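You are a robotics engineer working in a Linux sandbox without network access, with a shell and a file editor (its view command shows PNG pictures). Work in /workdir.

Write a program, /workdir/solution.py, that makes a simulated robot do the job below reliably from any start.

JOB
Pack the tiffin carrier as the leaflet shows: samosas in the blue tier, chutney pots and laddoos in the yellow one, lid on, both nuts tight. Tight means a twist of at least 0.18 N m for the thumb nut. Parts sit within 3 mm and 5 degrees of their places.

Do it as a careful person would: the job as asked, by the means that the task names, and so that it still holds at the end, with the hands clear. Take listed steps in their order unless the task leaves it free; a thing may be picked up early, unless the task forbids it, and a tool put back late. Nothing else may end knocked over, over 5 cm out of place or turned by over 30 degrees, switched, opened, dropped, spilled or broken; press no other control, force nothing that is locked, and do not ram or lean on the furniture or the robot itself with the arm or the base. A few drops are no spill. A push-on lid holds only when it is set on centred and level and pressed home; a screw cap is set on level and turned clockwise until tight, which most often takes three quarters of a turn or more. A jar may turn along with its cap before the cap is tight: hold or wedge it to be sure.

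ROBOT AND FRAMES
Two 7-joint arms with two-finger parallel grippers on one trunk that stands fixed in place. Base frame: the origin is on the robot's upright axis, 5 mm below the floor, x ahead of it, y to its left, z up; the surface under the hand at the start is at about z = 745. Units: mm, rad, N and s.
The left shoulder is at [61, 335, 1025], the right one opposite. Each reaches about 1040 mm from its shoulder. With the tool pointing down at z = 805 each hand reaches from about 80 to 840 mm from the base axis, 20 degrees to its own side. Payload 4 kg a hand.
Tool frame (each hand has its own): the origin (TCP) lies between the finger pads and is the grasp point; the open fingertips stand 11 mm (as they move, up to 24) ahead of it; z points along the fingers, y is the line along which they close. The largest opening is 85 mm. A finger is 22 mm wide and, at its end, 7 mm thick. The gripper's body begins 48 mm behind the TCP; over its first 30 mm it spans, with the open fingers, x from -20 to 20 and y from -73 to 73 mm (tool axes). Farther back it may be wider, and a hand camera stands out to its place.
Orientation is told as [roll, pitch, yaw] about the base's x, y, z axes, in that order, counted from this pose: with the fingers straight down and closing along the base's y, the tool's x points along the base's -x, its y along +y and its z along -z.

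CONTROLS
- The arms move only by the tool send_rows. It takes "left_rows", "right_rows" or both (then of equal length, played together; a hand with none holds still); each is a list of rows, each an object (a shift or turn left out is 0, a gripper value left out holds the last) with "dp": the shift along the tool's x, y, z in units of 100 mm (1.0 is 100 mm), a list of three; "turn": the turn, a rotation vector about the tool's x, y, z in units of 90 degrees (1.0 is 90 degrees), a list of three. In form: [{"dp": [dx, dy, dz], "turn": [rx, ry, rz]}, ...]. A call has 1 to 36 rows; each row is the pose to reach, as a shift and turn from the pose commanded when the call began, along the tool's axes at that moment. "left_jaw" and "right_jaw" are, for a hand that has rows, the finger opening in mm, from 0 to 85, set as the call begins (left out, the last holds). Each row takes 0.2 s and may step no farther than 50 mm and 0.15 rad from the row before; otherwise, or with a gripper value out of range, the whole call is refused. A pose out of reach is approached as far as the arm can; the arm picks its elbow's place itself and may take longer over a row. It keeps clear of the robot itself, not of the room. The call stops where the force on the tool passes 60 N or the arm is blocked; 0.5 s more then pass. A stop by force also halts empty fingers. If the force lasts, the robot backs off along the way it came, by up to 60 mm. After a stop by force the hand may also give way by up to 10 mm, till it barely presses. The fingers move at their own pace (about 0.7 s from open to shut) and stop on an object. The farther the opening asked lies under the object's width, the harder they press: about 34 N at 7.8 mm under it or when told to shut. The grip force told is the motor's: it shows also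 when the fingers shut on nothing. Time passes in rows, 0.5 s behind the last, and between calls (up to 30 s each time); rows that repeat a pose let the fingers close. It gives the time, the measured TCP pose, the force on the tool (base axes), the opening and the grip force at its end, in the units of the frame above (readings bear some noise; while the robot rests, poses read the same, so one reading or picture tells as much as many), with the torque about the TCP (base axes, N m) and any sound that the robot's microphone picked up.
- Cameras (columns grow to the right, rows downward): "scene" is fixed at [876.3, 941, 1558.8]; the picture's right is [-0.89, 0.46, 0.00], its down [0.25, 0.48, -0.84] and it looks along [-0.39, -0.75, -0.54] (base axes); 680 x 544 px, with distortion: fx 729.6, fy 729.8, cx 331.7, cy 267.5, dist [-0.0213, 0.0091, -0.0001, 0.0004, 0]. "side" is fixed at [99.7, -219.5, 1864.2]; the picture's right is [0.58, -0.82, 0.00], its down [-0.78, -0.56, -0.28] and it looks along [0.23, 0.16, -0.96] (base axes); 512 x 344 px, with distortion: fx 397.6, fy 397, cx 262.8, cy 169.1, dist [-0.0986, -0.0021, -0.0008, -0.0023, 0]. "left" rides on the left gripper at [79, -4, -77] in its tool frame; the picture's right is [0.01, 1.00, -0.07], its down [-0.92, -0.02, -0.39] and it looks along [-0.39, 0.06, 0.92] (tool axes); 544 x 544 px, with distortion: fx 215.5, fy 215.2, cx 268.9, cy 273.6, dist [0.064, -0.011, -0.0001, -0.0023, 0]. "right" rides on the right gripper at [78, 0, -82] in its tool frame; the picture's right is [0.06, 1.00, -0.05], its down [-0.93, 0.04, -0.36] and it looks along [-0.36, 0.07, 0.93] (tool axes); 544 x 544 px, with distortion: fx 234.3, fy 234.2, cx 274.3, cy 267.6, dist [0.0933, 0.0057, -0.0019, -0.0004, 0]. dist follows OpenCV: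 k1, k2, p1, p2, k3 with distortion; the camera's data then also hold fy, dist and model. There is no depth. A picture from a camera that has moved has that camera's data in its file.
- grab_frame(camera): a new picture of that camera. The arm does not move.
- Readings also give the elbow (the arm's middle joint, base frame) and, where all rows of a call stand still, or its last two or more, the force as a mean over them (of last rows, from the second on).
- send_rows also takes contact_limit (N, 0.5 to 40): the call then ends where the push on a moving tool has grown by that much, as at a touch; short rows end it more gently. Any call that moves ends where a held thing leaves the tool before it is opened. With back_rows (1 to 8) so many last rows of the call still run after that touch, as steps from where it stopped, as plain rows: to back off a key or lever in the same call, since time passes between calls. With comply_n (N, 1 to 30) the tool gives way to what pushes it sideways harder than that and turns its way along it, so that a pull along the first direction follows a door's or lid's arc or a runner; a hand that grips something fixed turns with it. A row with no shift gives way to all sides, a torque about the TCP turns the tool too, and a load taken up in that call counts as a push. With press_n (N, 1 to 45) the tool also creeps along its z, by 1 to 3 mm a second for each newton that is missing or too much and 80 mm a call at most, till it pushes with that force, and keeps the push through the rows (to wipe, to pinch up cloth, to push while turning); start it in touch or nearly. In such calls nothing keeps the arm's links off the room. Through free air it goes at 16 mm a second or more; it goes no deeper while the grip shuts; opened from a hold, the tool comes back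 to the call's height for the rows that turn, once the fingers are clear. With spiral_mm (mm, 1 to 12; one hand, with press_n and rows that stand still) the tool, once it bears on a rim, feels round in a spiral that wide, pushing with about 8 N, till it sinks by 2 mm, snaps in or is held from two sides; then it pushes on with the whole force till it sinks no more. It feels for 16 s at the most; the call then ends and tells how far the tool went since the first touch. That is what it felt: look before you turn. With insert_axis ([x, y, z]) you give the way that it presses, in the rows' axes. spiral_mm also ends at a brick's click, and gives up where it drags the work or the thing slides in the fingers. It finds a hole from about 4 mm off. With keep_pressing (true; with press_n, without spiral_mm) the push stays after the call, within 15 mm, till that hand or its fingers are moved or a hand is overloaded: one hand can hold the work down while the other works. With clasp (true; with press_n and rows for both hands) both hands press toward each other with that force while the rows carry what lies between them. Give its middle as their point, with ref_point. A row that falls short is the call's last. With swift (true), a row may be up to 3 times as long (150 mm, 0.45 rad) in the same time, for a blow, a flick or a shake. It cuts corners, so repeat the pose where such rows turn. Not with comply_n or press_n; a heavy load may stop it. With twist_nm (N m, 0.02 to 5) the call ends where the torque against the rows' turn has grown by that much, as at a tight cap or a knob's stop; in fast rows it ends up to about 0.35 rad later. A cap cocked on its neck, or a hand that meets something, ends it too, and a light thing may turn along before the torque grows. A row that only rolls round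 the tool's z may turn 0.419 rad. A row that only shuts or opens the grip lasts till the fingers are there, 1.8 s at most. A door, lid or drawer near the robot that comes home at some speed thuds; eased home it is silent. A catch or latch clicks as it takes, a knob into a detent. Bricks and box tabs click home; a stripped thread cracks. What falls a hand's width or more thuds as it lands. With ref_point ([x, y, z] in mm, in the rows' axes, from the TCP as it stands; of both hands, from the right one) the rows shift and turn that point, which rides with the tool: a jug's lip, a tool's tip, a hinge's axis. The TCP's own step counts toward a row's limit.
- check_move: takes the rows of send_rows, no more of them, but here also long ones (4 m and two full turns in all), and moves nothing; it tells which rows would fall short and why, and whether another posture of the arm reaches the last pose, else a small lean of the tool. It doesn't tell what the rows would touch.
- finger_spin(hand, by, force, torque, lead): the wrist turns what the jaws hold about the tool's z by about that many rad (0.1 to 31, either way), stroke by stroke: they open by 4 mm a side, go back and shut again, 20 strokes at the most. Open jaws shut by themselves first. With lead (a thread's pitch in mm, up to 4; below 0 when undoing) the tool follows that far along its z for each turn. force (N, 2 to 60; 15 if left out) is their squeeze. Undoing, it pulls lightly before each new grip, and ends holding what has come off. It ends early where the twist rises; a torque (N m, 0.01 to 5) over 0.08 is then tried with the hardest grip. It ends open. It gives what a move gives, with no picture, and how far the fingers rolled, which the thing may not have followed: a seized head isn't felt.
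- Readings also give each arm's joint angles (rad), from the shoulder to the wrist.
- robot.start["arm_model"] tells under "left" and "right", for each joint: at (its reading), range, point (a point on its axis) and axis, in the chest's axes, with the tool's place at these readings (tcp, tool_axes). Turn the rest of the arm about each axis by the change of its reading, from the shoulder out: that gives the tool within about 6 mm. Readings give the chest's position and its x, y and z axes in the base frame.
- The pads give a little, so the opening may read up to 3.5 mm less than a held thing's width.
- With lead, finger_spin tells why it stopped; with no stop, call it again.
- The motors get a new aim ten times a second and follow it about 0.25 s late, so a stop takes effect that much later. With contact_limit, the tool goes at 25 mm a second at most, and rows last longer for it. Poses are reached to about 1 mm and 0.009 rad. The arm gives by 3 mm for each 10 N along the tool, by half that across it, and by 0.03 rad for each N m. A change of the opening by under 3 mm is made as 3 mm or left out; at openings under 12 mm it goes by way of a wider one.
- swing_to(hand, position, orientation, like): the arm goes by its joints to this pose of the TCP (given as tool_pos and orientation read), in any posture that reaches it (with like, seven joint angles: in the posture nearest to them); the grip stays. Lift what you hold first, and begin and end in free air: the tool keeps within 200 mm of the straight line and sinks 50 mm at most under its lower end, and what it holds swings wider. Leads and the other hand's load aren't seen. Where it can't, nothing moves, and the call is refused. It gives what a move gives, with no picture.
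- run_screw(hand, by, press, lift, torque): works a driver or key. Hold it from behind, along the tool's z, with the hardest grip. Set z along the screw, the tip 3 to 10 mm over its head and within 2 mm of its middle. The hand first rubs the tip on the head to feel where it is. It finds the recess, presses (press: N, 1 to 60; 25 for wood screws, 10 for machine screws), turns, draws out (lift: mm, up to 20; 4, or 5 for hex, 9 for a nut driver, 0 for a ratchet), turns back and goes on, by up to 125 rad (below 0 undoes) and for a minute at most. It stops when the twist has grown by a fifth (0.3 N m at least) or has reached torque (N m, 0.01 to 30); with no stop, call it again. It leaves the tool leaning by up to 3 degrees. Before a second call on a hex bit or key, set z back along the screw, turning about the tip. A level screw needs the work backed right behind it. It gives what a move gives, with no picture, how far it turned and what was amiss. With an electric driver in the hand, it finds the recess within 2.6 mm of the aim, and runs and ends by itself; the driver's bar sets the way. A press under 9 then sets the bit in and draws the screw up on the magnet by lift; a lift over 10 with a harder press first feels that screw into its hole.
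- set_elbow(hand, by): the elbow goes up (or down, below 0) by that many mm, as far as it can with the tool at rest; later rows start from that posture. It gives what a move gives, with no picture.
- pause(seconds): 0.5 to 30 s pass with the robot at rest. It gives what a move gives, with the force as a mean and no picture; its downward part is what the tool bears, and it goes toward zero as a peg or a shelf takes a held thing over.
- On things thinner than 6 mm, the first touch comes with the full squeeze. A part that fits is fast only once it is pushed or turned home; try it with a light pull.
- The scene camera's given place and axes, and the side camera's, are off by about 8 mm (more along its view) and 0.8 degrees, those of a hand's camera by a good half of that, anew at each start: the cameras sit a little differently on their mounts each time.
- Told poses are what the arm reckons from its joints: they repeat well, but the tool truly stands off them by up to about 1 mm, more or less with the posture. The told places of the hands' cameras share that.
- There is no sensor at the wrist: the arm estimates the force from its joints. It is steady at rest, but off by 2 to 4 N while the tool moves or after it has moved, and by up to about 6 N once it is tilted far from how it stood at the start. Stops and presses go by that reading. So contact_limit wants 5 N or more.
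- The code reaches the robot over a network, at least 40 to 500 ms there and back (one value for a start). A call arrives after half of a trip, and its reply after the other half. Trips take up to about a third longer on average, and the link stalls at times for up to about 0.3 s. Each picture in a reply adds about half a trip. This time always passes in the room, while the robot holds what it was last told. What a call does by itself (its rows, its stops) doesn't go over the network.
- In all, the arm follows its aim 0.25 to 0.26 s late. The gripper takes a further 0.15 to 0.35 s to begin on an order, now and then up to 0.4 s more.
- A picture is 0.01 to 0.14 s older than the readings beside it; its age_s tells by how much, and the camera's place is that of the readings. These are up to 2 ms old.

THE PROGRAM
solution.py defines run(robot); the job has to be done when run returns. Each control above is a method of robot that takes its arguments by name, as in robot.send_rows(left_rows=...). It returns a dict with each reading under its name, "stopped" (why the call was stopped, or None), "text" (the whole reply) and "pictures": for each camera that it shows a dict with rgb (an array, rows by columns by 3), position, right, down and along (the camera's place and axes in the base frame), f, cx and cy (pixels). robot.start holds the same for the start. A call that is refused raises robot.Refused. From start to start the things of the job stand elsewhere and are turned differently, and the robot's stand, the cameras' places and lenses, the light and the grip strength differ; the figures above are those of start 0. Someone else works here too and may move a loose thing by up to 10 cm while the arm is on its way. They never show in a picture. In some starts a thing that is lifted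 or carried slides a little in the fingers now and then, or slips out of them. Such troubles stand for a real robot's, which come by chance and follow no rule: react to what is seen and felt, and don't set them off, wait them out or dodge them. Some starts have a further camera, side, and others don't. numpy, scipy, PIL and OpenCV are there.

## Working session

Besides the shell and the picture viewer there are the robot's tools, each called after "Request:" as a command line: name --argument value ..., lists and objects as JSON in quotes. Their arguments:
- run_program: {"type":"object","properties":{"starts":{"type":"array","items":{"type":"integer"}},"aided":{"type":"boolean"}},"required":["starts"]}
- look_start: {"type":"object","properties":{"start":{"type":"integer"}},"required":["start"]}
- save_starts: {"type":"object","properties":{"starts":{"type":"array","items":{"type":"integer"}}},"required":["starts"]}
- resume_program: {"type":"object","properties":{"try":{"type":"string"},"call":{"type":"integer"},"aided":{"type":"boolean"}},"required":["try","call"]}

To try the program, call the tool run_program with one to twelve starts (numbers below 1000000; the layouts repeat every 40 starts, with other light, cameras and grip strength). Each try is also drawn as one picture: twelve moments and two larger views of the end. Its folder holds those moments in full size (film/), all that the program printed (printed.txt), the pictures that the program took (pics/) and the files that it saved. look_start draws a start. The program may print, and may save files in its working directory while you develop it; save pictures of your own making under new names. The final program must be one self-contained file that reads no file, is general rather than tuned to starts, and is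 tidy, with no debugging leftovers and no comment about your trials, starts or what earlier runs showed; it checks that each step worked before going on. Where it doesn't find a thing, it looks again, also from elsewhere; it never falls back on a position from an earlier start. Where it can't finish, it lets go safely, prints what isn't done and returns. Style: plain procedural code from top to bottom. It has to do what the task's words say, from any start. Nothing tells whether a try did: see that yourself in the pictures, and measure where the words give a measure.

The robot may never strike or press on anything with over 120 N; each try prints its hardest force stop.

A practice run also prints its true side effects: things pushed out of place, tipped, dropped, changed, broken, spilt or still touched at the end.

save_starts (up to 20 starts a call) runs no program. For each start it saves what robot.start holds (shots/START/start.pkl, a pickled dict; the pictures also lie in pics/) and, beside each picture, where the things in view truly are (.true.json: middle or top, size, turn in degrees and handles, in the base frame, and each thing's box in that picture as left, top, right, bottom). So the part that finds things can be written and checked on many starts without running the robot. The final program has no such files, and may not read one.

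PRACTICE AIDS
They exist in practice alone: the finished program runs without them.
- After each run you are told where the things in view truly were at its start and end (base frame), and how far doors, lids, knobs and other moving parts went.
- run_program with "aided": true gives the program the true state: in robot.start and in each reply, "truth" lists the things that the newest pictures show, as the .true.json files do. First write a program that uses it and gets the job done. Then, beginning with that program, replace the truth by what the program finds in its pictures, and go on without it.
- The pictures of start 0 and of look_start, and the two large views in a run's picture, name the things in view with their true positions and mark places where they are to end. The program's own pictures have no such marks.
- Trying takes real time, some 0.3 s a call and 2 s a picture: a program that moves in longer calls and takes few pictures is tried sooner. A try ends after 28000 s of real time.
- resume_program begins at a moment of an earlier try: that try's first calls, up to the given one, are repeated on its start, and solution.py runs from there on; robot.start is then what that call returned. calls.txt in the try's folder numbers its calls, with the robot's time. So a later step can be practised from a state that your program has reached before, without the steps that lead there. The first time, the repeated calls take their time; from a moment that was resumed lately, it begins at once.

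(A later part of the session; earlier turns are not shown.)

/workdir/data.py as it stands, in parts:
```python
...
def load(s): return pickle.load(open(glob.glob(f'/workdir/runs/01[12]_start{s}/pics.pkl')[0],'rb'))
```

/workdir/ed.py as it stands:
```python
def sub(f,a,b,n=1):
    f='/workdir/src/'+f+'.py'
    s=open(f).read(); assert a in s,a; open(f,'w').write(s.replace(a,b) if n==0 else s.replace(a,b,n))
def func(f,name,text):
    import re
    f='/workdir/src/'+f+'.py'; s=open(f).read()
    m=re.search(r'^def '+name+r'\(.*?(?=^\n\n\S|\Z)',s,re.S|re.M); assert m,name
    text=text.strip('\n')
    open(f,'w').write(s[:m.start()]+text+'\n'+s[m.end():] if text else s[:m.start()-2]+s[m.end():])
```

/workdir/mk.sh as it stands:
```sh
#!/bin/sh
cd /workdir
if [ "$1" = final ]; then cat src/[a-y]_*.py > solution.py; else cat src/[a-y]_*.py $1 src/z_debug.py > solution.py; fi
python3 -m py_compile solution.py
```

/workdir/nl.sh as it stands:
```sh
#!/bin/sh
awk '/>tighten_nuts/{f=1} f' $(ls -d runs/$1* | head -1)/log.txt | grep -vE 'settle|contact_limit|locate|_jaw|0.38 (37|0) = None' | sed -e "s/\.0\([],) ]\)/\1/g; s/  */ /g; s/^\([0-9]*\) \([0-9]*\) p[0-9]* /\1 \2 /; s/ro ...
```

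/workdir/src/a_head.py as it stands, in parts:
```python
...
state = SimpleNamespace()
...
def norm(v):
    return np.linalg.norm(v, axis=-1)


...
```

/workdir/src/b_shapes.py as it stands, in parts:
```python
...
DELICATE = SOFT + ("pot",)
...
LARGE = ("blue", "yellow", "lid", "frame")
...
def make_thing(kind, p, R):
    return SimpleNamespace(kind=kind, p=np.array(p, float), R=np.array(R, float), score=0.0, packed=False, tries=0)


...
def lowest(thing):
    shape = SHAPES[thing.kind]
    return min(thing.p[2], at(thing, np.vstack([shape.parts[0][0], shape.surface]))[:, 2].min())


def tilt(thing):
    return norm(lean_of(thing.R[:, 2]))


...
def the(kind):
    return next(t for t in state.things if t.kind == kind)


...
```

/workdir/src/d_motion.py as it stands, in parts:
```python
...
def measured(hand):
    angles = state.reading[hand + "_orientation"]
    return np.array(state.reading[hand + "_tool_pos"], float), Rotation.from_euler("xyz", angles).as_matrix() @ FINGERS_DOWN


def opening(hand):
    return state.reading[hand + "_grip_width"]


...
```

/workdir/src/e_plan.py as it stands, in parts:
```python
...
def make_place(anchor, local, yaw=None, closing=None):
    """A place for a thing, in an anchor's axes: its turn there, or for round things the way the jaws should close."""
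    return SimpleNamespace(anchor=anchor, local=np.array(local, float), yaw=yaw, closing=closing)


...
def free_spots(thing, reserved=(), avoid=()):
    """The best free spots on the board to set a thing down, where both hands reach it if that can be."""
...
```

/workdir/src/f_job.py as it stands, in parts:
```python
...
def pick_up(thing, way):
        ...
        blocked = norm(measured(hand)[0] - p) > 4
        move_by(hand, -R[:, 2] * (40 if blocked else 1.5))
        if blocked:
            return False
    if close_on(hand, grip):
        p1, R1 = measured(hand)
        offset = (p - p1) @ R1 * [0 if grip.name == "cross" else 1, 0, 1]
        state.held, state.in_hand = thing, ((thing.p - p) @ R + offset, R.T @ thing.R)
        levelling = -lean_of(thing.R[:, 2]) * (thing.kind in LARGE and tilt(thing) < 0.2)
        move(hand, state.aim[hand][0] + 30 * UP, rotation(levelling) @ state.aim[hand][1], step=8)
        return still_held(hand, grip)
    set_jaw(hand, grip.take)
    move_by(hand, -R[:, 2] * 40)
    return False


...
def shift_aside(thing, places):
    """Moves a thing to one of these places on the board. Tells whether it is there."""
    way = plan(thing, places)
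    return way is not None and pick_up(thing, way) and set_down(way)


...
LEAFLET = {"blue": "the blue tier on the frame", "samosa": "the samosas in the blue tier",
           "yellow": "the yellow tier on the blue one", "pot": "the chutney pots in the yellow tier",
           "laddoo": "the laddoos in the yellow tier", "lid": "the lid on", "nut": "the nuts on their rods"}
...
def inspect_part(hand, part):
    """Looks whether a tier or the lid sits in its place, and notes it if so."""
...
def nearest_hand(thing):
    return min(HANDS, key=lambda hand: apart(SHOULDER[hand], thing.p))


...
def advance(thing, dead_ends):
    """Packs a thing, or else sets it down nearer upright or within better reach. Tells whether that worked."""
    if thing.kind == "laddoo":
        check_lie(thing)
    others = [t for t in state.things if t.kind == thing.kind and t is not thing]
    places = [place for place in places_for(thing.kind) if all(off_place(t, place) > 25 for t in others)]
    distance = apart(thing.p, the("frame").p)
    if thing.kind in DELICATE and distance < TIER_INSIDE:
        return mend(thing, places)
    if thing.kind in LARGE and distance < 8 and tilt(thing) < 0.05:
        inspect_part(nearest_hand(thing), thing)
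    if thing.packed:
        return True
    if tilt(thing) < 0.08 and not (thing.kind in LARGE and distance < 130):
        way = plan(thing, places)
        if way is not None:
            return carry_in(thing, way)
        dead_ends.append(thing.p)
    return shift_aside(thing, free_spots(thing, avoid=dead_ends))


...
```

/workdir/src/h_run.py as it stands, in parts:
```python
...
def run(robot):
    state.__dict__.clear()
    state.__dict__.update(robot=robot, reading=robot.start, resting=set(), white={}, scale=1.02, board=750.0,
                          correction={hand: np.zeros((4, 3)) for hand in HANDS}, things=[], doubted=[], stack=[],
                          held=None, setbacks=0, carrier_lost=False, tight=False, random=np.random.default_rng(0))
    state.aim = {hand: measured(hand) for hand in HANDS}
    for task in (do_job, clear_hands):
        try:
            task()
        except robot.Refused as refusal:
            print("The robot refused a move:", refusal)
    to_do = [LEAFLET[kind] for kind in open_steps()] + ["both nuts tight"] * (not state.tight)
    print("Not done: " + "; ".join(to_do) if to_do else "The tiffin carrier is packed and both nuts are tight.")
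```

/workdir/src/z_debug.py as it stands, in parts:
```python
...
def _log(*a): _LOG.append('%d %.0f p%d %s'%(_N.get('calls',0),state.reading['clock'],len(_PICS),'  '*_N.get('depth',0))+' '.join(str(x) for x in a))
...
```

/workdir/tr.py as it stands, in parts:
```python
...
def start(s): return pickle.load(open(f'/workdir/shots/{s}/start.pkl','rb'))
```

```bash
cd /workdir && python3 - <<'E'
from ed import *
sub('f_job','''    if thing.kind in LARGE and distance < 8 and tilt(thing) < 0.05:
        inspect_part(nearest_hand(thing), thing)
    if thing.packed:
        return True
    if tilt(thing) < 0.08 and not (thing.kind in LARGE and distance < 130):
''','''    if thing.kind in LARGE and (distance < 140 or tilt(thing) > 0.2):
        if distance < 8:
            inspect_part(nearest_hand(thing), thing)
        return thing.packed or shift_aside(thing, free_spots(thing) + state.vacated)
    if tilt(thing) < 0.08:
''')
sub('f_job','''        levelling = ''','''        if tilt(thing) < 0.05 and lowest(thing) < state.board + 3:
            state.vacated = [make_place(make_thing("board", thing.p, thing.R), (0, 0, 0), yaw=0.0)] * (thing.kind in LARGE)
        levelling = ''')
sub('h_run','stack=[],','stack=[], vacated=[],')
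E
cat > x/drop.py <<'E'

import pickle as _pk, glob as _gl
_DROP={}; _D={'rng':np.random.default_rng(5)}
def _which(robot):
    for f in _gl.glob('/workdir/shots/*/start.pkl'):
        s=_pk.load(open(f,'rb'))
        if norm(np.array(s['left_tool_pos'])-robot.start['left_tool_pos'])<1.5 and norm(np.array(s['right_tool_pos'])-robot.start['right_tool_pos'])<1.5: return int(f.split('/')[-2])
_play0=play
def play(paths,jaw=None,**o):
    t=state.held
    if t is not None and _D.get('armed') and _DROP.get(t.kind) and not o:
        (hand,poses),=paths.items(); mode=_DROP[t.kind][0]; c=the('frame').p
        if len(poses)>3:
            _D['n']+=1; k=None
            last=2 if t.kind in LARGE else 3
            if mode=='view' and _D['n']==last-1: k=len(poses)-1-_D['rng'].integers(0,2)
            if mode=='high' and _D['n']==last: k=max(i for i,q in enumerate(poses) if q[0][2]>poses[0][0][2]-1)-_D['rng'].integers(1,3)
            if mode=='low' and _D['n']==last+1: k=1
            if k is not None:
                k=max(k,1); _DROP[t.kind].pop(0); w=opening(hand); _D['armed']=False
                _play0({hand:poses[:k]},jaw)
                _play0({hand:[poses[k-1]]*2+poses[k:k+1]*2},w+14)
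                _log('DROP',t.kind,mode,measured(hand)[0]-c)
                _play0({hand:[poses[k]]*4},w if t.kind in DELICATE else 0)
                return None if k+1>=len(poses) else _play0({hand:poses[k+1:]})
    return _play0(paths,jaw,**o)
_put0=put_into_carrier
def put_into_carrier(way):
    _D.update(armed=True,n=0)
    try: return _put0(way)
    finally: _D['armed']=False
_run0=run
def run(robot):
    global do_job
    s=_which(robot); plan_=eval(open('/workdir/x/drops.txt').read()).get(s); _T['tlimit']=1500
    print('start',s,plan_)
    if plan_:
        _D['rng']=np.random.default_rng(s); _T['tlimit']=plan_.pop('t',1100)
        for k in list(LEAFLET):
            if k not in plan_: LEAFLET.pop(k)
        _DROP.update({k:v.split() for k,v in plan_.items()})
        globals()['tighten_nuts']=lambda:True
    _run0(robot)
E
cat > x/drops.txt <<'E'
{0:dict(blue='low high view',yellow='low high view'),
 4:dict(blue='',yellow='high view',lid='low high view',nut='high low'),
 5:dict(blue='high',yellow='',lid='view high low',nut='view high'),
 1:dict(blue='',samosa='high high low high view'),
 7:dict(blue='',samosa='low high high high'),
 8:dict(blue='',yellow='',pot='high low',laddoo='high high low'),
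 11:dict(blue='',yellow='',pot='view high',laddoo='high view high')}
E
./mk.sh x/drop.py; cat data.py | head -20
```

```text
import pickle,glob,numpy as np
np.set_printoptions(precision=2,suppress=True,linewidth=170)
STARTS=[1,2,3,4,5,6,7,10,12,13,14,17]
def load(s): return pickle.load(open(glob.glob(f'/workdir/runs/01[12]_start{s}/pics.pkl')[0],'rb'))
```

Request:
run_program --starts '[3,12,17,0,4,5,1,7,8,11]' --aided true

```text
start 3: the program ran to its end; ended at 1501 s after 769 calls; force stops 0; side effects: none; picture: runs/033_start3/film.png
truly, at the start (base frame, mm): tiffin frame middle [524.0, -133.0, 811.0], turned -93.0 degrees; blue tier middle [531.0, -395.0, 777.0], turned 58.0 degrees; yellow tier middle [361.0, -394.0, 777.0], turned 88.0 degrees; samosa middle [663.0, -64.0, 767.0], turned -83.0 degrees; samosa middle [399.0, -98.0, 767.0], turned 158.0 degrees; samosa middle [348.0, -218.0, 767.0], turned -109.0 degrees; samosa middle [653.0, -249.0, 761.0], turned 1.0 degrees; chutney pot middle [358.0, 120.0, 773.0], turned -138.0 degrees; laddoo middle [421.0, 14.0, 773.0], turned 110.0 degrees; chutney pot middle [418.0, 264.0, 773.0], turned -171.0 degrees; laddoo middle [448.0, 164.0, 773.0], turned 95.0 degrees; tiffin lid middle [568.0, 116.0, 777.0], turned 140.0 degrees; thumb nut middle [567.0, -1.0, 764.0], turned -66.0 degrees; thumb nut middle [635.0, -156.0, 764.0], turned 144.0 degrees; grey pastry board middle [474.0, -118.0, 753.0], turned -95.0 degrees; tiffin carrier leaflet middle [831.0, -109.0, 878.0], turned -90.0 degrees
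truly, at the end (base frame, mm): tiffin frame middle [518.0, -114.0, 811.0], turned -94.0 degrees; blue tier middle [517.0, -114.0, 785.0], turned 86.0 degrees; yellow tier middle [518.0, -114.0, 826.0], turned 86.0 degrees; samosa middle [488.0, -85.0, 779.0], turned 161.0 degrees; samosa middle [539.0, -149.0, 779.0], turned 101.0 degrees; samosa middle [491.0, -145.0, 779.0], turned -109.0 degrees; samosa middle [552.0, -91.0, 779.0], turned -168.0 degrees; chutney pot middle [548.0, -147.0, 825.0], turned -172.0 degrees; laddoo middle [486.0, -143.0, 825.0], turned 47.0 degrees; chutney pot middle [489.0, -80.0, 825.0], turned 125.0 degrees; laddoo middle [553.0, -85.0, 825.0], turned 119.0 degrees; tiffin lid middle [518.0, -113.0, 866.0], turned 86.0 degrees; thumb nut middle [524.0, -25.0, 859.0], turned -116.0 degrees; thumb nut middle [512.0, -202.0, 859.0], turned 167.0 degrees; grey pastry board middle [474.0, -117.0, 753.0], turned -95.0 degrees; tiffin carrier leaflet middle [831.0, -109.0, 878.0], turned -90.0 degrees
start 3 None
in play
    state.reading = state.robot.send_rows(**options)
                    ~~~~~~~~~~~~~~~~~~~~~^^^^^^^^^^^
  File "solution.py", line 1924, in f
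    if _N.get('calls',0)>_T.get('limit',2200) or state.__dict__.get('reading',s.start)['clock']-s.start['clock']>_T.get('tlimit',4200): raise RuntimeError('LIMIT')
                                                                                                                                        ^^^^^^^^^^^^^^^^^^^^^^^^^^^
RuntimeError: LIMIT

cpu 37 {'set_down': 2, 'settle': 18, 'pick_up!': 1, 'pull_tight!': 2, 'unwind': 1}

start 12: the program ran to its end; ended at 1501 s after 709 calls; force stops 0; side effects: none; picture: runs/033_start12/film.png
truly, at the start (base frame, mm): tiffin frame middle [490.0, -196.0, 809.0], turned -82.0 degrees; blue tier middle [338.0, -438.0, 775.0], turned 68.0 degrees; yellow tier middle [551.0, 113.0, 775.0], turned 38.0 degrees; samosa middle [342.0, -37.0, 766.0], turned -87.0 degrees; samosa middle [335.0, -111.0, 766.0], turned 5.0 degrees; samosa middle [324.0, -209.0, 766.0], turned 35.0 degrees; samosa middle [332.0, -306.0, 766.0], turned -172.0 degrees; chutney pot middle [337.0, 52.0, 771.0], turned -11.0 degrees; laddoo middle [341.0, 258.0, 763.0], turned -53.0 degrees; chutney pot middle [353.0, 112.0, 771.0], turned -48.0 degrees; laddoo middle [423.0, 133.0, 771.0], turned -28.0 degrees; tiffin lid middle [619.0, -494.0, 775.0], turned 9.0 degrees; thumb nut middle [275.0, -109.0, 762.0], turned -53.0 degrees; thumb nut middle [639.0, -120.0, 755.0], turned 142.0 degrees; grey pastry board middle [446.0, -177.0, 751.0], turned -89.0 degrees
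truly, at the end (base frame, mm): tiffin frame middle [416.0, 31.0, 809.0], turned 129.0 degrees; blue tier middle [417.0, 31.0, 783.0], turned -51.0 degrees; yellow tier middle [416.0, 31.0, 824.0], turned -51.0 degrees; samosa middle [413.0, 73.0, 777.0], turned 115.0 degrees; samosa middle [374.0, 29.0, 777.0], turned -156.0 degrees; samosa middle [455.0, 21.0, 777.0], turned 145.0 degrees; samosa middle [407.0, -9.0, 777.0], turned 53.0 degrees; chutney pot middle [459.0, 26.0, 823.0], turned 89.0 degrees; laddoo middle [409.0, -13.0, 823.0], turned 61.0 degrees; chutney pot middle [371.0, 36.0, 823.0], turned 127.0 degrees; laddoo middle [416.0, 74.0, 823.0], turned 132.0 degrees; tiffin lid middle [416.0, 31.0, 864.0], turned -51.0 degrees; thumb nut middle [361.0, 100.0, 857.0], turned 20.0 degrees; thumb nut middle [472.0, -38.0, 857.0], turned -173.0 degrees; grey pastry board middle [446.0, -177.0, 751.0], turned -89.0 degrees; tiffin carrier leaflet middle [837.0, -154.0, 879.0], turned -78.0 degrees
start 12 None
in play
    state.reading = state.robot.send_rows(**options)
                    ~~~~~~~~~~~~~~~~~~~~~^^^^^^^^^^^
  File "solution.py", line 1924, in f
    if _N.get('calls',0)>_T.get('limit',2200) or state.__dict__.get('reading',s.start)['clock']-s.start['clock']>_T.get('tlimit',4200): raise RuntimeError('LIMIT')
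                                                                                                                                        ^^^^^^^^^^^^^^^^^^^^^^^^^^^
RuntimeError: LIMIT

cpu 38 {'fit_in_hand!': 2, 'set_down': 1, 'settle': 18, 'pick_up!': 1, 'run_down!': 2, 'pull_tight!': 2}

start 17: the program ran to its end; ended at 1342 s after 806 calls; force stops 0; side effects: none; picture: runs/033_start17/film.png
truly, at the start (base frame, mm): tiffin frame middle [648.0, -176.0, 812.0], turned -74.0 degrees; blue tier middle [734.0, -450.0, 778.0], turned 71.0 degrees; yellow tier middle [545.0, -439.0, 778.0], turned 61.0 degrees; samosa middle [564.0, -7.0, 768.0], turned 45.0 degrees; samosa middle [479.0, -76.0, 768.0], turned 160.0 degrees; samosa middle [478.0, 41.0, 768.0], turned 19.0 degrees; samosa middle [479.0, -234.0, 768.0], turned 34.0 degrees; chutney pot middle [555.0, 237.0, 771.0], turned -130.0 degrees; laddoo middle [763.0, -57.0, 773.0], turned 126.0 degrees; chutney pot middle [434.0, 210.0, 774.0], turned 26.0 degrees; laddoo middle [513.0, 179.0, 773.0], turned 64.0 degrees; tiffin lid middle [673.0, 105.0, 777.0], turned 54.0 degrees; thumb nut middle [779.0, -194.0, 765.0], turned 176.0 degrees; thumb nut middle [589.0, -314.0, 765.0], turned -4.0 degrees; grey pastry board middle [607.0, -165.0, 754.0], turned -83.0 degrees
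truly, at the end (base frame, mm): tiffin frame middle [512.0, -122.0, 812.0], turned -74.0 degrees; blue tier middle [512.0, -122.0, 786.0], turned 106.0 degrees; yellow tier middle [511.0, -122.0, 827.0], turned 106.0 degrees; samosa middle [545.0, -147.0, 780.0], turned 120.0 degrees; samosa middle [479.0, -96.0, 780.0], turned -59.0 degrees; samosa middle [537.0, -89.0, 780.0], turned -150.0 degrees; samosa middle [498.0, -159.0, 780.0], turned -90.0 degrees; chutney pot middle [551.0, -143.0, 827.0], turned 158.0 degrees; laddoo middle [490.0, -161.0, 826.0], turned 38.0 degrees; chutney pot middle [472.0, -99.0, 827.0], turned 12.0 degrees; laddoo middle [534.0, -82.0, 826.0], turned 65.0 degrees; tiffin lid middle [512.0, -122.0, 868.0], turned 106.0 degrees; thumb nut middle [536.0, -208.0, 861.0], turned 177.0 degrees; thumb nut middle [488.0, -35.0, 861.0], turned 156.0 degrees
start 17 None
The tiffin carrier is packed and both nuts are tight.
cpu 38 {'set_down': 6, 'settle': 17, 'fit_in_hand!': 1}

start 0: the program ran to its end; ended at 210 s after 119 calls; force stops 0; side effects: none; picture: runs/033_start0/film.png
truly, at the start (base frame, mm): tiffin frame middle [513.0, -122.0, 806.0], turned -82.0 degrees; blue tier middle [537.0, -426.0, 772.0], turned -41.0 degrees; yellow tier middle [366.0, -422.0, 772.0], turned 84.0 degrees; samosa middle [333.0, 4.0, 763.0], turned -77.0 degrees; samosa middle [344.0, -71.0, 763.0], turned -90.0 degrees; samosa middle [323.0, 114.0, 763.0], turned -137.0 degrees; samosa middle [339.0, -248.0, 763.0], turned -57.0 degrees; chutney pot middle [416.0, 216.0, 768.0], turned 120.0 degrees; laddoo middle [334.0, 292.0, 760.0], turned -80.0 degrees; chutney pot middle [316.0, 178.0, 768.0], turned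 -73.0 degrees; laddoo middle [611.0, -20.0, 768.0], turned 145.0 degrees; tiffin lid middle [548.0, 97.0, 772.0], turned -47.0 degrees; thumb nut middle [411.0, -9.0, 760.0], turned 142.0 degrees; thumb nut middle [371.0, -181.0, 760.0], turned -52.0 degrees; grey pastry board middle [461.0, -151.0, 749.0], turned -89.0 degrees; tiffin carrier leaflet middle [795.0, -168.0, 889.0], turned -90.0 degrees
truly, at the end (base frame, mm): tiffin frame middle [512.0, -121.0, 806.0], turned -81.0 degrees; blue tier middle [512.0, -122.0, 780.0], turned -82.0 degrees; yellow tier middle [513.0, -122.0, 820.0], turned 99.0 degrees; samosa middle [333.0, 4.0, 763.0], turned -77.0 degrees; samosa middle [344.0, -71.0, 763.0], turned -90.0 degrees; samosa middle [323.0, 114.0, 763.0], turned -137.0 degrees; samosa middle [339.0, -248.0, 763.0], turned -57.0 degrees; chutney pot middle [416.0, 216.0, 768.0], turned 120.0 degrees; laddoo middle [334.0, 292.0, 760.0], turned -80.0 degrees; chutney pot middle [316.0, 178.0, 768.0], turned -73.0 degrees; laddoo middle [611.0, -20.0, 768.0], turned 145.0 degrees; tiffin lid middle [548.0, 97.0, 772.0], turned -47.0 degrees; thumb nut middle [411.0, -9.0, 760.0], turned 142.0 degrees; thumb nut middle [371.0, -181.0, 760.0], turned -52.0 degrees; grey pastry board middle [461.0, -151.0, 749.0], turned -89.0 degrees
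start 0 {'blue': 'low high view', 'yellow': 'low high view'}
The tiffin carrier is packed and both nuts are tight.
cpu 25 {'settle': 3, 'feel_in!': 2, 'look_round': 2, 'put_into_carrier!': 2, 'locate!': 1}

start 4: the program ran to its end; ended at 966 s after 580 calls; force stops 0; side effects: none; picture: runs/033_start4/film.png
truly, at the start (base frame, mm): tiffin frame middle [550.0, -176.0, 801.0], turned 163.0 degrees; blue tier middle [297.0, -391.0, 766.0], turned 50.0 degrees; yellow tier middle [519.0, -462.0, 766.0], turned -95.0 degrees; samosa middle [349.0, -10.0, 756.0], turned -24.0 degrees; samosa middle [326.0, -78.0, 756.0], turned 146.0 degrees; samosa middle [323.0, -162.0, 756.0], turned -80.0 degrees; samosa middle [311.0, -247.0, 756.0], turned -56.0 degrees; chutney pot middle [374.0, 93.0, 762.0], turned -57.0 degrees; laddoo middle [435.0, 73.0, 762.0], turned -103.0 degrees; chutney pot middle [388.0, 186.0, 762.0], turned 165.0 degrees; laddoo middle [344.0, 315.0, 754.0], turned -58.0 degrees; tiffin lid middle [549.0, 91.0, 766.0], turned 117.0 degrees; thumb nut middle [510.0, -27.0, 753.0], turned 46.0 degrees; thumb nut middle [375.0, -277.0, 753.0], turned -97.0 degrees; grey pastry board middle [443.0, -139.0, 742.0], turned -96.0 degrees; tiffin carrier leaflet middle [775.0, -155.0, 873.0], turned -95.0 degrees
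truly, at the end (base frame, mm): tiffin frame middle [499.0, -138.0, 801.0], turned -62.0 degrees; blue tier middle [499.0, -138.0, 774.0], turned 118.0 degrees; yellow tier middle [498.0, -138.0, 816.0], turned -63.0 degrees; samosa middle [345.0, -10.0, 756.0], turned -20.0 degrees; samosa middle [308.0, -58.0, 756.0], turned 156.0 degrees; samosa middle [244.0, -167.0, 749.0], turned -36.0 degrees; samosa middle [311.0, -247.0, 756.0], turned -56.0 degrees; chutney pot middle [374.0, 93.0, 762.0], turned -57.0 degrees; laddoo middle [435.0, 73.0, 762.0], turned -103.0 degrees; chutney pot middle [388.0, 186.0, 762.0], turned 165.0 degrees; laddoo middle [344.0, 315.0, 754.0], turned -58.0 degrees; tiffin lid middle [499.0, -139.0, 858.0], turned 118.0 degrees; thumb nut middle [541.0, -219.0, 857.0], turned 12.0 degrees; thumb nut middle [457.0, -57.0, 857.0], turned 171.0 degrees; grey pastry board middle [443.0, -139.0, 742.0], turned -96.0 degrees
start 4 {'blue': '', 'yellow': 'high view', 'lid': 'low high view', 'nut': 'high low'}
The tiffin carrier is packed and both nuts are tight.
cpu 56 {'fit_in_hand!': 1, 'set_down': 3, 'settle': 21, 'look_round': 5, 'locate!': 13, 'put_into_carrier!': 4, 'search': 3, 'pick_up!': 7, 'feel_in!': 1}

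start 5: the program ran to its end; ended at 886 s after 449 calls; force stops 0; side effects: none; picture: runs/033_start5/film.png
truly, at the start (base frame, mm): tiffin frame middle [591.0, -16.0, 803.0], turned 170.0 degrees; blue tier middle [380.0, -284.0, 769.0], turned 122.0 degrees; yellow tier middle [569.0, -322.0, 769.0], turned 35.0 degrees; samosa middle [334.0, 91.0, 759.0], turned 107.0 degrees; samosa middle [401.0, 27.0, 759.0], turned -177.0 degrees; samosa middle [412.0, -86.0, 759.0], turned 35.0 degrees; samosa middle [364.0, -146.0, 759.0], turned -59.0 degrees; chutney pot middle [321.0, 164.0, 764.0], turned 17.0 degrees; laddoo middle [403.0, 367.0, 756.0], turned -150.0 degrees; chutney pot middle [353.0, 247.0, 764.0], turned -11.0 degrees; laddoo middle [304.0, 346.0, 758.0], turned 33.0 degrees; tiffin lid middle [529.0, 146.0, 768.0], turned -107.0 degrees; thumb nut middle [597.0, -175.0, 756.0], turned 30.0 degrees; thumb nut middle [526.0, -199.0, 756.0], turned 44.0 degrees; grey pastry board middle [454.0, -39.0, 744.0], turned -89.0 degrees; tiffin carrier leaflet middle [793.0, -40.0, 864.0], turned -91.0 degrees
truly, at the end (base frame, mm): tiffin frame middle [569.0, -19.0, 803.0], turned -119.0 degrees; blue tier middle [570.0, -20.0, 777.0], turned 61.0 degrees; yellow tier middle [565.0, -18.0, 820.0], turned 61.0 degrees; samosa middle [334.0, 91.0, 759.0], turned 107.0 degrees; samosa middle [401.0, 27.0, 759.0], turned -177.0 degrees; samosa middle [412.0, -86.0, 759.0], turned 35.0 degrees; samosa middle [364.0, -146.0, 759.0], turned -59.0 degrees; chutney pot middle [321.0, 164.0, 764.0], turned 17.0 degrees; laddoo middle [403.0, 367.0, 756.0], turned -150.0 degrees; chutney pot middle [353.0, 247.0, 764.0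], turned -11.0 degrees; laddoo middle [304.0, 347.0, 758.0], turned 33.0 degrees; tiffin lid middle [651.0, -120.0, 807.0], turned -96.0 degrees; thumb nut middle [596.0, -178.0, 756.0], turned 29.0 degrees; thumb nut middle [526.0, -199.0, 756.0], turned 44.0 degrees
start 5 {'blue': 'high', 'yellow': '', 'lid': 'view high low', 'nut': 'view high'}
Not done: the lid on; the nuts on their rods; both nuts tight
cpu 142 {'fit_in_hand!': 1, 'set_down': 2, 'look_round': 6, 'locate!': 34, 'put_into_carrier!': 2, 'settle': 2, 'search': 5, 'locate_carrier!': 3, 'pick_up!': 12, 'unwind': 2, 'pack!': 1}

start 1: the program ran to its end; ended at 946 s after 643 calls; force stops 0; side effects: none; picture: runs/033_start1/film.png
truly, at the start (base frame, mm): tiffin frame middle [645.0, -99.0, 811.0], turned -85.0 degrees; blue tier middle [700.0, -450.0, 777.0], turned -176.0 degrees; yellow tier middle [670.0, 224.0, 777.0], turned -4.0 degrees; samosa middle [466.0, 78.0, 767.0], turned -121.0 degrees; samosa middle [487.0, -37.0, 767.0], turned -140.0 degrees; samosa middle [471.0, -124.0, 767.0], turned 28.0 degrees; samosa middle [470.0, -216.0, 767.0], turned -141.0 degrees; chutney pot middle [554.0, 135.0, 772.0], turned -83.0 degrees; laddoo middle [526.0, 326.0, 765.0], turned 171.0 degrees; chutney pot middle [431.0, 180.0, 772.0], turned -36.0 degrees; laddoo middle [428.0, 276.0, 772.0], turned -144.0 degrees; tiffin lid middle [478.0, -338.0, 776.0], turned -159.0 degrees; thumb nut middle [527.0, 48.0, 763.0], turned 72.0 degrees; thumb nut middle [751.0, -81.0, 763.0], turned -89.0 degrees; grey pastry board middle [591.0, -88.0, 752.0], turned -90.0 degrees
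truly, at the end (base frame, mm): tiffin frame middle [588.0, -34.0, 811.0], turned -86.0 degrees; blue tier middle [588.0, -35.0, 785.0], turned -87.0 degrees; yellow tier middle [670.0, 224.0, 777.0], turned -4.0 degrees; samosa middle [624.0, 3.0, 779.0], turned 140.0 degrees; samosa middle [455.0, 79.0, 767.0], turned 54.0 degrees; samosa middle [630.0, -83.0, 790.0], turned 40.0 degrees; samosa middle [554.0, -11.0, 779.0], turned 169.0 degrees; chutney pot middle [554.0, 135.0, 772.0], turned -83.0 degrees; laddoo middle [526.0, 326.0, 765.0], turned 171.0 degrees; chutney pot middle [431.0, 180.0, 772.0], turned -36.0 degrees; laddoo middle [428.0, 276.0, 772.0], turned -144.0 degrees; tiffin lid middle [478.0, -338.0, 776.0], turned -159.0 degrees; thumb nut middle [527.0, 48.0, 763.0], turned 72.0 degrees; thumb nut middle [751.0, -81.0, 763.0], turned -89.0 degrees
start 1 {'blue': '', 'samosa': 'high high low high view'}
Not done: the samosas in the blue tier; both nuts tight
cpu 44 {'set_down': 3, 'settle': 6, 'fit_in_hand!': 2, 'locate!': 29, 'nudge!': 14, 'look_round': 3, 'put_into_carrier!': 2, 'pick_up!': 1, 'push!': 6, 'pack!': 1}

start 7: the program ran to its end; ended at 600 s after 312 calls; force stops 0; side effects: none; picture: runs/033_start7/film.png
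truly, at the start (base frame, mm): tiffin frame middle [525.0, -53.0, 796.0], turned -71.0 degrees; blue tier middle [401.0, -359.0, 763.0], turned -14.0 degrees; yellow tier middle [582.0, -308.0, 763.0], turned 145.0 degrees; samosa middle [398.0, 48.0, 753.0], turned -158.0 degrees; samosa middle [336.0, -96.0, 753.0], turned -69.0 degrees; samosa middle [402.0, -115.0, 753.0], turned -102.0 degrees; samosa middle [335.0, -185.0, 753.0], turned 50.0 degrees; chutney pot middle [303.0, 190.0, 759.0], turned 72.0 degrees; laddoo middle [330.0, 121.0, 758.0], turned -66.0 degrees; chutney pot middle [322.0, -43.0, 759.0], turned -121.0 degrees; laddoo middle [419.0, 229.0, 758.0], turned -107.0 degrees; tiffin lid middle [577.0, 184.0, 762.0], turned -170.0 degrees; thumb nut middle [296.0, 259.0, 750.0], turned 4.0 degrees; thumb nut middle [632.0, 10.0, 750.0], turned 97.0 degrees; grey pastry board middle [477.0, -72.0, 739.0], turned -84.0 degrees
truly, at the end (base frame, mm): tiffin frame middle [523.0, -54.0, 796.0], turned -71.0 degrees; blue tier middle [523.0, -54.0, 771.0], turned -70.0 degrees; yellow tier middle [582.0, -308.0, 763.0], turned 145.0 degrees; samosa middle [569.0, -20.0, 765.0], turned 72.0 degrees; samosa middle [536.0, -4.0, 767.0], turned -169.0 degrees; samosa middle [503.0, -98.0, 765.0], turned 157.0 degrees; samosa middle [483.0, -28.0, 765.0], turned -125.0 degrees; chutney pot middle [303.0, 190.0, 759.0], turned 72.0 degrees; laddoo middle [330.0, 121.0, 758.0], turned -66.0 degrees; chutney pot middle [322.0, -43.0, 759.0], turned -121.0 degrees; laddoo middle [419.0, 229.0, 758.0], turned -107.0 degrees; tiffin lid middle [577.0, 184.0, 762.0], turned -170.0 degrees; thumb nut middle [296.0, 259.0, 750.0], turned 4.0 degrees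; thumb nut middle [632.0, 10.0, 750.0], turned 97.0 degrees
start 7 {'blue': '', 'samosa': 'low high high high'}
Not done: the samosas in the blue tier; both nuts tight
cpu 41 {'settle': 3, 'look_round': 5, 'locate!': 14, 'put_into_carrier!': 3, 'push!': 4, 'pick_up!': 2, 'pack!': 1}

start 8: the program ran to its end; ended at 858 s after 504 calls; force stops 0; side effects: none; picture: runs/033_start8/film.png
truly, at the start (base frame, mm): tiffin frame middle [445.0, -94.0, 791.0], turned -94.0 degrees; blue tier middle [531.0, -449.0, 758.0], turned 97.0 degrees; yellow tier middle [525.0, 193.0, 758.0], turned 176.0 degrees; samosa middle [340.0, 261.0, 749.0], turned -9.0 degrees; samosa middle [303.0, -59.0, 749.0], turned -128.0 degrees; samosa middle [538.0, -273.0, 749.0], turned -109.0 degrees; samosa middle [333.0, -219.0, 749.0], turned -151.0 degrees; chutney pot middle [286.0, 100.0, 754.0], turned 66.0 degrees; laddoo middle [372.0, 203.0, 754.0], turned 174.0 degrees; chutney pot middle [307.0, 190.0, 754.0], turned 165.0 degrees; laddoo middle [570.0, -49.0, 754.0], turned -105.0 degrees; tiffin lid middle [299.0, -378.0, 758.0], turned 149.0 degrees; thumb nut middle [420.0, -233.0, 746.0], turned 106.0 degrees; thumb nut middle [557.0, -186.0, 746.0], turned -110.0 degrees; grey pastry board middle [402.0, -117.0, 735.0], turned -93.0 degrees; tiffin carrier leaflet middle [771.0, -63.0, 869.0], turned -84.0 degrees
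truly, at the end (base frame, mm): tiffin frame middle [446.0, -92.0, 791.0], turned -96.0 degrees; blue tier middle [446.0, -91.0, 766.0], turned 84.0 degrees; yellow tier middle [447.0, -92.0, 805.0], turned 84.0 degrees; samosa middle [340.0, 261.0, 749.0], turned -9.0 degrees; samosa middle [303.0, -59.0, 749.0], turned -128.0 degrees; samosa middle [538.0, -273.0, 749.0], turned -109.0 degrees; samosa middle [333.0, -219.0, 749.0], turned -151.0 degrees; chutney pot middle [358.0, 24.0, 754.0], turned 121.0 degrees; laddoo middle [372.0, 203.0, 754.0], turned 174.0 degrees; chutney pot middle [473.0, -126.0, 804.0], turned -116.0 degrees; laddoo middle [570.0, -49.0, 754.0], turned -105.0 degrees; tiffin lid middle [299.0, -378.0, 758.0], turned 149.0 degrees; thumb nut middle [420.0, -233.0, 746.0], turned 106.0 degrees; thumb nut middle [557.0, -186.0, 746.0], turned -110.0 degrees; grey pastry board middle [402.0, -117.0, 735.0], turned -93.0 degrees
start 8 {'blue': '', 'yellow': '', 'pot': 'high low', 'laddoo': 'high high low'}
Not done: the chutney pots in the yellow tier; the laddoos in the yellow tier; both nuts tight
cpu 35 {'settle': 6, 'fit_in_hand!': 6, 'set_down': 4, 'pick_up!': 11, 'search': 2, 'locate!': 3, 'pack!': 1}

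start 11: the program ran to its end; ended at 754 s after 416 calls; force stops 0; side effects: none; picture: runs/033_start11/film.png
truly, at the start (base frame, mm): tiffin frame middle [515.0, -210.0, 807.0], turned -92.0 degrees; blue tier middle [547.0, -475.0, 774.0], turned 127.0 degrees; yellow tier middle [508.0, -15.0, 774.0], turned 8.0 degrees; samosa middle [302.0, -61.0, 764.0], turned 157.0 degrees; samosa middle [313.0, 17.0, 764.0], turned 33.0 degrees; samosa middle [357.0, -235.0, 764.0], turned 13.0 degrees; samosa middle [310.0, -322.0, 764.0], turned -13.0 degrees; chutney pot middle [409.0, 46.0, 769.0], turned 65.0 degrees; laddoo middle [419.0, 218.0, 761.0], turned -82.0 degrees; chutney pot middle [387.0, 108.0, 769.0], turned -45.0 degrees; laddoo middle [328.0, 135.0, 769.0], turned 55.0 degrees; tiffin lid middle [345.0, -502.0, 773.0], turned 52.0 degrees; thumb nut middle [307.0, -159.0, 761.0], turned -49.0 degrees; thumb nut middle [464.0, -341.0, 761.0], turned -143.0 degrees; grey pastry board middle [447.0, -223.0, 750.0], turned -92.0 degrees; tiffin carrier leaflet middle [791.0, -73.0, 868.0], turned -93.0 degrees
truly, at the end (base frame, mm): tiffin frame middle [456.0, -174.0, 807.0], turned -62.0 degrees; blue tier middle [456.0, -174.0, 781.0], turned 118.0 degrees; yellow tier middle [456.0, -174.0, 822.0], turned -62.0 degrees; samosa middle [302.0, -61.0, 764.0], turned 157.0 degrees; samosa middle [313.0, 17.0, 764.0], turned 33.0 degrees; samosa middle [357.0, -235.0, 764.0], turned 13.0 degrees; samosa middle [310.0, -322.0, 764.0], turned -13.0 degrees; chutney pot middle [453.0, -23.0, 769.0], turned 130.0 degrees; laddoo middle [419.0, 218.0, 761.0], turned -82.0 degrees; chutney pot middle [498.0, -187.0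, 829.0], turned 87.0 degrees; laddoo middle [328.0, 135.0, 769.0], turned 55.0 degrees; tiffin lid middle [345.0, -502.0, 773.0], turned 52.0 degrees; thumb nut middle [307.0, -159.0, 761.0], turned -49.0 degrees; thumb nut middle [464.0, -341.0, 761.0], turned -143.0 degrees; grey pastry board middle [447.0, -223.0, 750.0], turned -92.0 degrees
start 11 {'blue': '', 'yellow': '', 'pot': 'view high', 'laddoo': 'high view high'}
Not done: the chutney pots in the yellow tier; the laddoos in the yellow tier; both nuts tight
cpu 34 {'unwind': 1, 'fit_in_hand!': 4, 'set_down': 3, 'settle': 3, 'look_round': 1, 'locate!': 3, 'put_into_carrier!': 1, 'push!': 17, 'pick_up!': 1, 'pack!': 1}
```

```bash
cd /workdir; python3 ev.py 033_start3 033_start12 033_start17; sed -i 's/s\/look_at_nuts/s\/stopped in row \\([0-9]*\\) (\\(.\\)[a-z]* hand): the torque grew by the amount asked; [a-z]*\/TQ\\2\/; s\/look_at_nuts/' nl.sh; ./nl.sh 033_start3 120 | grep -v '0.22 0 = None' | grep -v 'run_down.*True' | head -70
```

```text
033_start3 s 1.3/0 s 0.9/0 s 0.7/1 s 1.3/0 c 1.1/0 c 0.7/0 l 0.1/0 l 0.1/0
  call 254 s45 [ 1.3 -2.   2.   0. ] -> [1.  0.7 0.  0. ]
033_start12 s 0.9/0 s 1.2/1 s 1.2/1 s 1.7/0 c 0.2/0 c 1.1/0 l 0.5/0 l 1.3/0
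  call 229 s135 [2.1 2.8 3.  0. ] -> [0.9 0.6 1.  0. ]
033_start17 s 1.5/0 s 1.3/0 s 1.0/1 s 0.7/1 c 0.7/0 c 0.6/0 l 1.0/0 l 0.8/0
  call 343 s45 [-1.7 -1.   1.   0. ] -> [0.2 0.7 1.  0. ]
532 811 >tighten_nuts
536 814 look gaps[7.3 7.5] TRUE [518, -112] y-92 nuts[(866, 340), (866, 284)] [[805, 846], [846, 886]]
539 821 reach_for_nut = True 
543 832 reach_for_nut = True 
559 896  0.22 0 = TQl l a0.84 T0.06 F2 w26 r a0.84 T-0.08 F1 w26 0.25
562 904  0.04 0 = None l a0.40 T0.05 F1 w26 0.3
563 907  0.04 0 = None r a2.10 T0.06 F2 w26 0.3
587 1007  0.22 0 = TQl l a1.64 T0.19 F1 w26 r a1.64 T-0.06 F2 w26 0.25
590 1016  0.04 0 = None l a0.40 T0.11 F3 w26 0.3
591 1019  0.04 0 = None r a2.10 T0.03 F1 w26 0.3
593 1026  0.22 0 = TQl l a0.62 T0.07 F1 w26 r a0.62 T-0.05 F2 w26 0.25
596 1034  0.04 0 = None l a0.40 T0.16 F2 w26 0.3
597 1038  0.04 0 = None r a2.10 T-0.06 F2 w26 0.3
599 1045  0.22 0 = TQr l a1.61 T-0.16 F4 w26 r a1.61 T-0.10 F3 w26 0.25
602 1053  0.04 0 = TQl l a0.15 T-0.05 F1 w25 0.3
603 1056  0.04 0 = TQl l a0.27 T-0.06 F3 w25 0.3
604 1059  0.04 0 = None l a0.67 T0.54 F1 w26 0.3
605 1061  0.04 0 = TQr r a1.73 T-0.14 F2 w25 0.3
606 1063  0.04 0 = TQr r a1.77 T0.05 F4 w25 0.3
607 1066  0.04 0 = TQr r a2.07 T0.01 F1 w26 0.3
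609 1070  0.22 0 = TQl l a0.06 T-0.10 F2 w25 0.25
612 1076  0.04 0 = TQl l a0.05 T0.01 F2 w25 0.3
613 1080  0.04 0 = None l a0.45 T0.27 F1 w26 0.3
615 1084  0.22 0 = TQl l a0.07 T-0.12 F1 w25 0.25
618 1090  0.04 0 = TQl l a0.07 T-0.09 F2 w25 0.3
619 1094  0.04 0 = None l a0.47 T0.20 F2 w26 0.3
621 1098  0.22 0 = TQl l a0.06 T-0.18 F1 w25 0.25
624 1104  0.04 0 = TQl l a0.06 T-0.09 F1 w25 0.3
625 1108  0.04 0 = None l a0.46 T0.28 F2 w26 0.3
627 1112  0.22 0 = TQl l a0.07 T-0.05 F1 w25 0.25
630 1118  0.04 0 = TQl l a0.09 T0.03 F1 w25 0.25
631 1122  0.04 0 = None l a0.49 T0.16 F3 w26 0.25
633 1126  0.22 0 = TQl l a0.07 T-0.11 F1 w25 0.25
636 1132  0.04 0 = TQl l a0.06 T-0.17 F1 w25 0.25
637 1135  0.04 0 = None l a0.46 T0.21 F3 w26 0.25
639 1140  0.22 0 = TQl l a0.08 T-0.24 F1 w25 0.25
642 1146  0.04 0 = TQl l a0.08 T-0.01 F1 w25 0.25
643 1148  0.04 0 = TQl l a0.10 T-0.18 F1 w25 0.25
644 1151  0.04 0 = None l a0.50 T0.19 F3 w26 0.25
646 1156  0.22 0 = TQl l a0.11 T-0.37 F2 w25 0.25
649 1161  0.04 0 = TQl l a0.06 T-0.11 F1 w26 0.25
650 1165  0.04 0 = None l a0.46 T0.19 F1 w26 0.25
650 1165 pull_tight [2] = False 
655 1179 SHORT right [ 270. -350. 1060.] [ 273.9 -358.3 1059.8] [-2.7 -4.2 36. ] [-1.199, 0.904, -2.328, 1.986, 0.635, 1
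657 1180 . r {'hand': 'right', 'position': [370, -350, 1060], 'orientation': [0, 0, -1], 'like': [0, 0.2, 0, 1.8, 0, 1.1
657 1186 unwind right = None 
661 1191 look gaps[1.3 0.8] TRUE [518, -112] y-93 nuts[(859, 339), (859, 289)] [[805, 846], [846, 886]]
664 1197 reach_for_nut = True 
671 1213 reach_for_nut = True 
673 1217  0.22 0 = TQr l a0.04 T-0.25 F4 w26 r a0.03 T-0.17 F3 w25 0.25
676 1225  0.04 0 = TQl l a0.09 T0.01 F1 w25 0.3
677 1228  0.04 0 = None l a0.49 T0.27 F4 w26 0.3
678 1230  0.04 0 = TQr r a1.77 T-0.12 F1 w26 0.3
679 1234  0.04 0 = None r a2.17 T0.01 F3 w26 0.3
681 1239  0.22 0 = TQl l a0.12 T-0.16 F4 w25 r a0.13 T-0.27 F2 w25 0.25
684 1247  0.04 0 = TQl l a0.13 T0.01 F2 w25 0.3
685 1250  0.04 0 = TQl l a0.34 T-0.15 F0 w26 0.3
686 1254  0.04 0 = None l a0.74 T0.68 F3 w26 0.3
687 1256  0.04 0 = TQr r a1.72 T-0.26 F1 w25 0.3
688 1259  0.04 0 = None r a2.12 T-0.01 F1 w26 0.3
690 1265  0.22 0 = TQl l a0.16 T-0.22 F3 w25 r a0.16 T-0.39 F2 w25 0.25
693 1273  0.04 0 = TQl l a0.18 T0.07 F3 w26 0.3
694 1276  0.04 0 = None l a0.58 T0.09 F4 w26 0.3
695 1280  0.04 0 = TQr r a1.86 T-0.13 F1 w26 0.3
696 1284  0.04 0 = None r a2.26 T0.03 F3 w26 0.3
698 1289  0.22 0 = TQr l a0.05 T-0.19 F5 w26 r a0.03 T-0.35 F5 w26 0.25
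701 1297  0.04 0 = TQl l a0.14 T-0.03 F1 w25 0.3
702 1302  0.04 0 = TQl l a0.51 T0.04 F1 w26 0.3
703 1305  0.04 0 = None l a0.91 T0.51 F2 w26 0.3
704 1308  0.04 0 = TQr r a1.89 T-0.16 F2 w26 0.3
```

```bash
cd /workdir && ./nl.sh 033_start12 130 | grep -v '0.22 0 = None' | grep -v 'run_down.*True' | awk 'NR<30 || /look|run_down|reach|pull/ || /w(0|1.|2[0-3]|2[7-9]) /' | head -70
```

```text
514 901 >tighten_nuts
518 905 look gaps[6.2 5.9] TRUE [466, -167] y-83 nuts[(862, 225), (862, 345)] [[803, 845], [844, 885]]
522 914 reach_for_nut = True 
527 928 reach_for_nut = True 
533 950  0.22 0 = TQl l a0.40 T0.06 F2 w25 r a0.39 T-0.06 F2 w26 0.25
536 960  0.04 0 = None l a0.40 T0.12 F3 w26 0.3
537 964  0.04 0 = None r a2.10 T0.13 F2 w26 0.3
541 980  0.22 0 = TQl l a1.95 T-0.07 F3 w26 r a1.96 T-0.01 F2 w26 0.25
544 990  0.04 0 = None l a0.40 T0.08 F2 w26 0.3
545 994  0.04 0 = None r a2.10 T0.14 F1 w26 0.3
547 1002  0.22 0 = TQr l a1.55 T0.07 F3 w26 r a1.54 T-0.12 F2 w26 0.25
550 1012  0.04 0 = None l a0.40 T0.13 F1 w25 0.3
551 1015  0.04 0 = None r a2.10 T-0.12 F1 w26 0.3
557 1040  0.22 0 = TQl l a1.19 T0.20 F3 w26 r a1.20 T-0.17 F1 w26 0.25
560 1048  0.04 0 = None l a0.40 T0.02 F4 w26 0.3
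561 1052  0.04 0 = None r a2.10 T0.01 F4 w26 0.3
567 1080  0.22 0 = TQr l a1.95 T0.06 F1 w26 r a1.95 T-0.05 F2 w26 0.25
570 1089  0.04 0 = None l a0.40 T0.11 F2 w26 0.3
571 1092  0.04 0 = TQr r a1.88 T0.16 F1 w26 0.3
572 1096  0.04 0 = None r a2.28 T-0.02 F1 w26 0.3
576 1112  0.22 0 = TQl l a0.88 T0.20 F2 w26 r a0.87 T-0.02 F1 w26 0.25
579 1121  0.04 0 = None l a0.40 T0.08 F2 w25 0.3
580 1124  0.04 0 = None r a2.10 T-0.17 F1 w26 0.3
586 1151  0.22 0 = TQl l a1.19 T0.09 F1 w26 r a1.19 T0.17 F2 w26 0.25
589 1161  0.04 0 = None l a0.40 T0.28 F3 w25 0.3
590 1166  0.04 0 = None r a2.10 T-0.04 F2 w26 0.3
592 1172  0.22 0 = TQl l a0.07 T-0.13 F3 w26 r a0.07 T-0.40 F2 w26 0.25
595 1181  0.04 0 = TQl l a0.33 T0.23 F3 w26 0.25
596 1184  0.04 0 = None l a0.73 T0.64 F5 w26 0.25
613 1235  0.04 0 = None l a0.46 T0.18 F3 w20 0.25
616 1242  0.04 0 = stopped in row 13 (left hand): the held thing left the tool; the comma r a2.12 T0.04 F3 w0 0.25
618 1251 run_down [2] = False 
618 1251 pull_tight [2] = False 
631 1276 look gaps[1.8 1.3] TRUE [455, -127] y-101 nuts[(857, 84), (857, 266)] [[803, 844], [844, 884]]
637 1289 reach_for_nut = True 
640 1300 reach_for_nut = True 
708 1498 run_down [2] = False 
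708 1498 pull_tight [2] = False 
```

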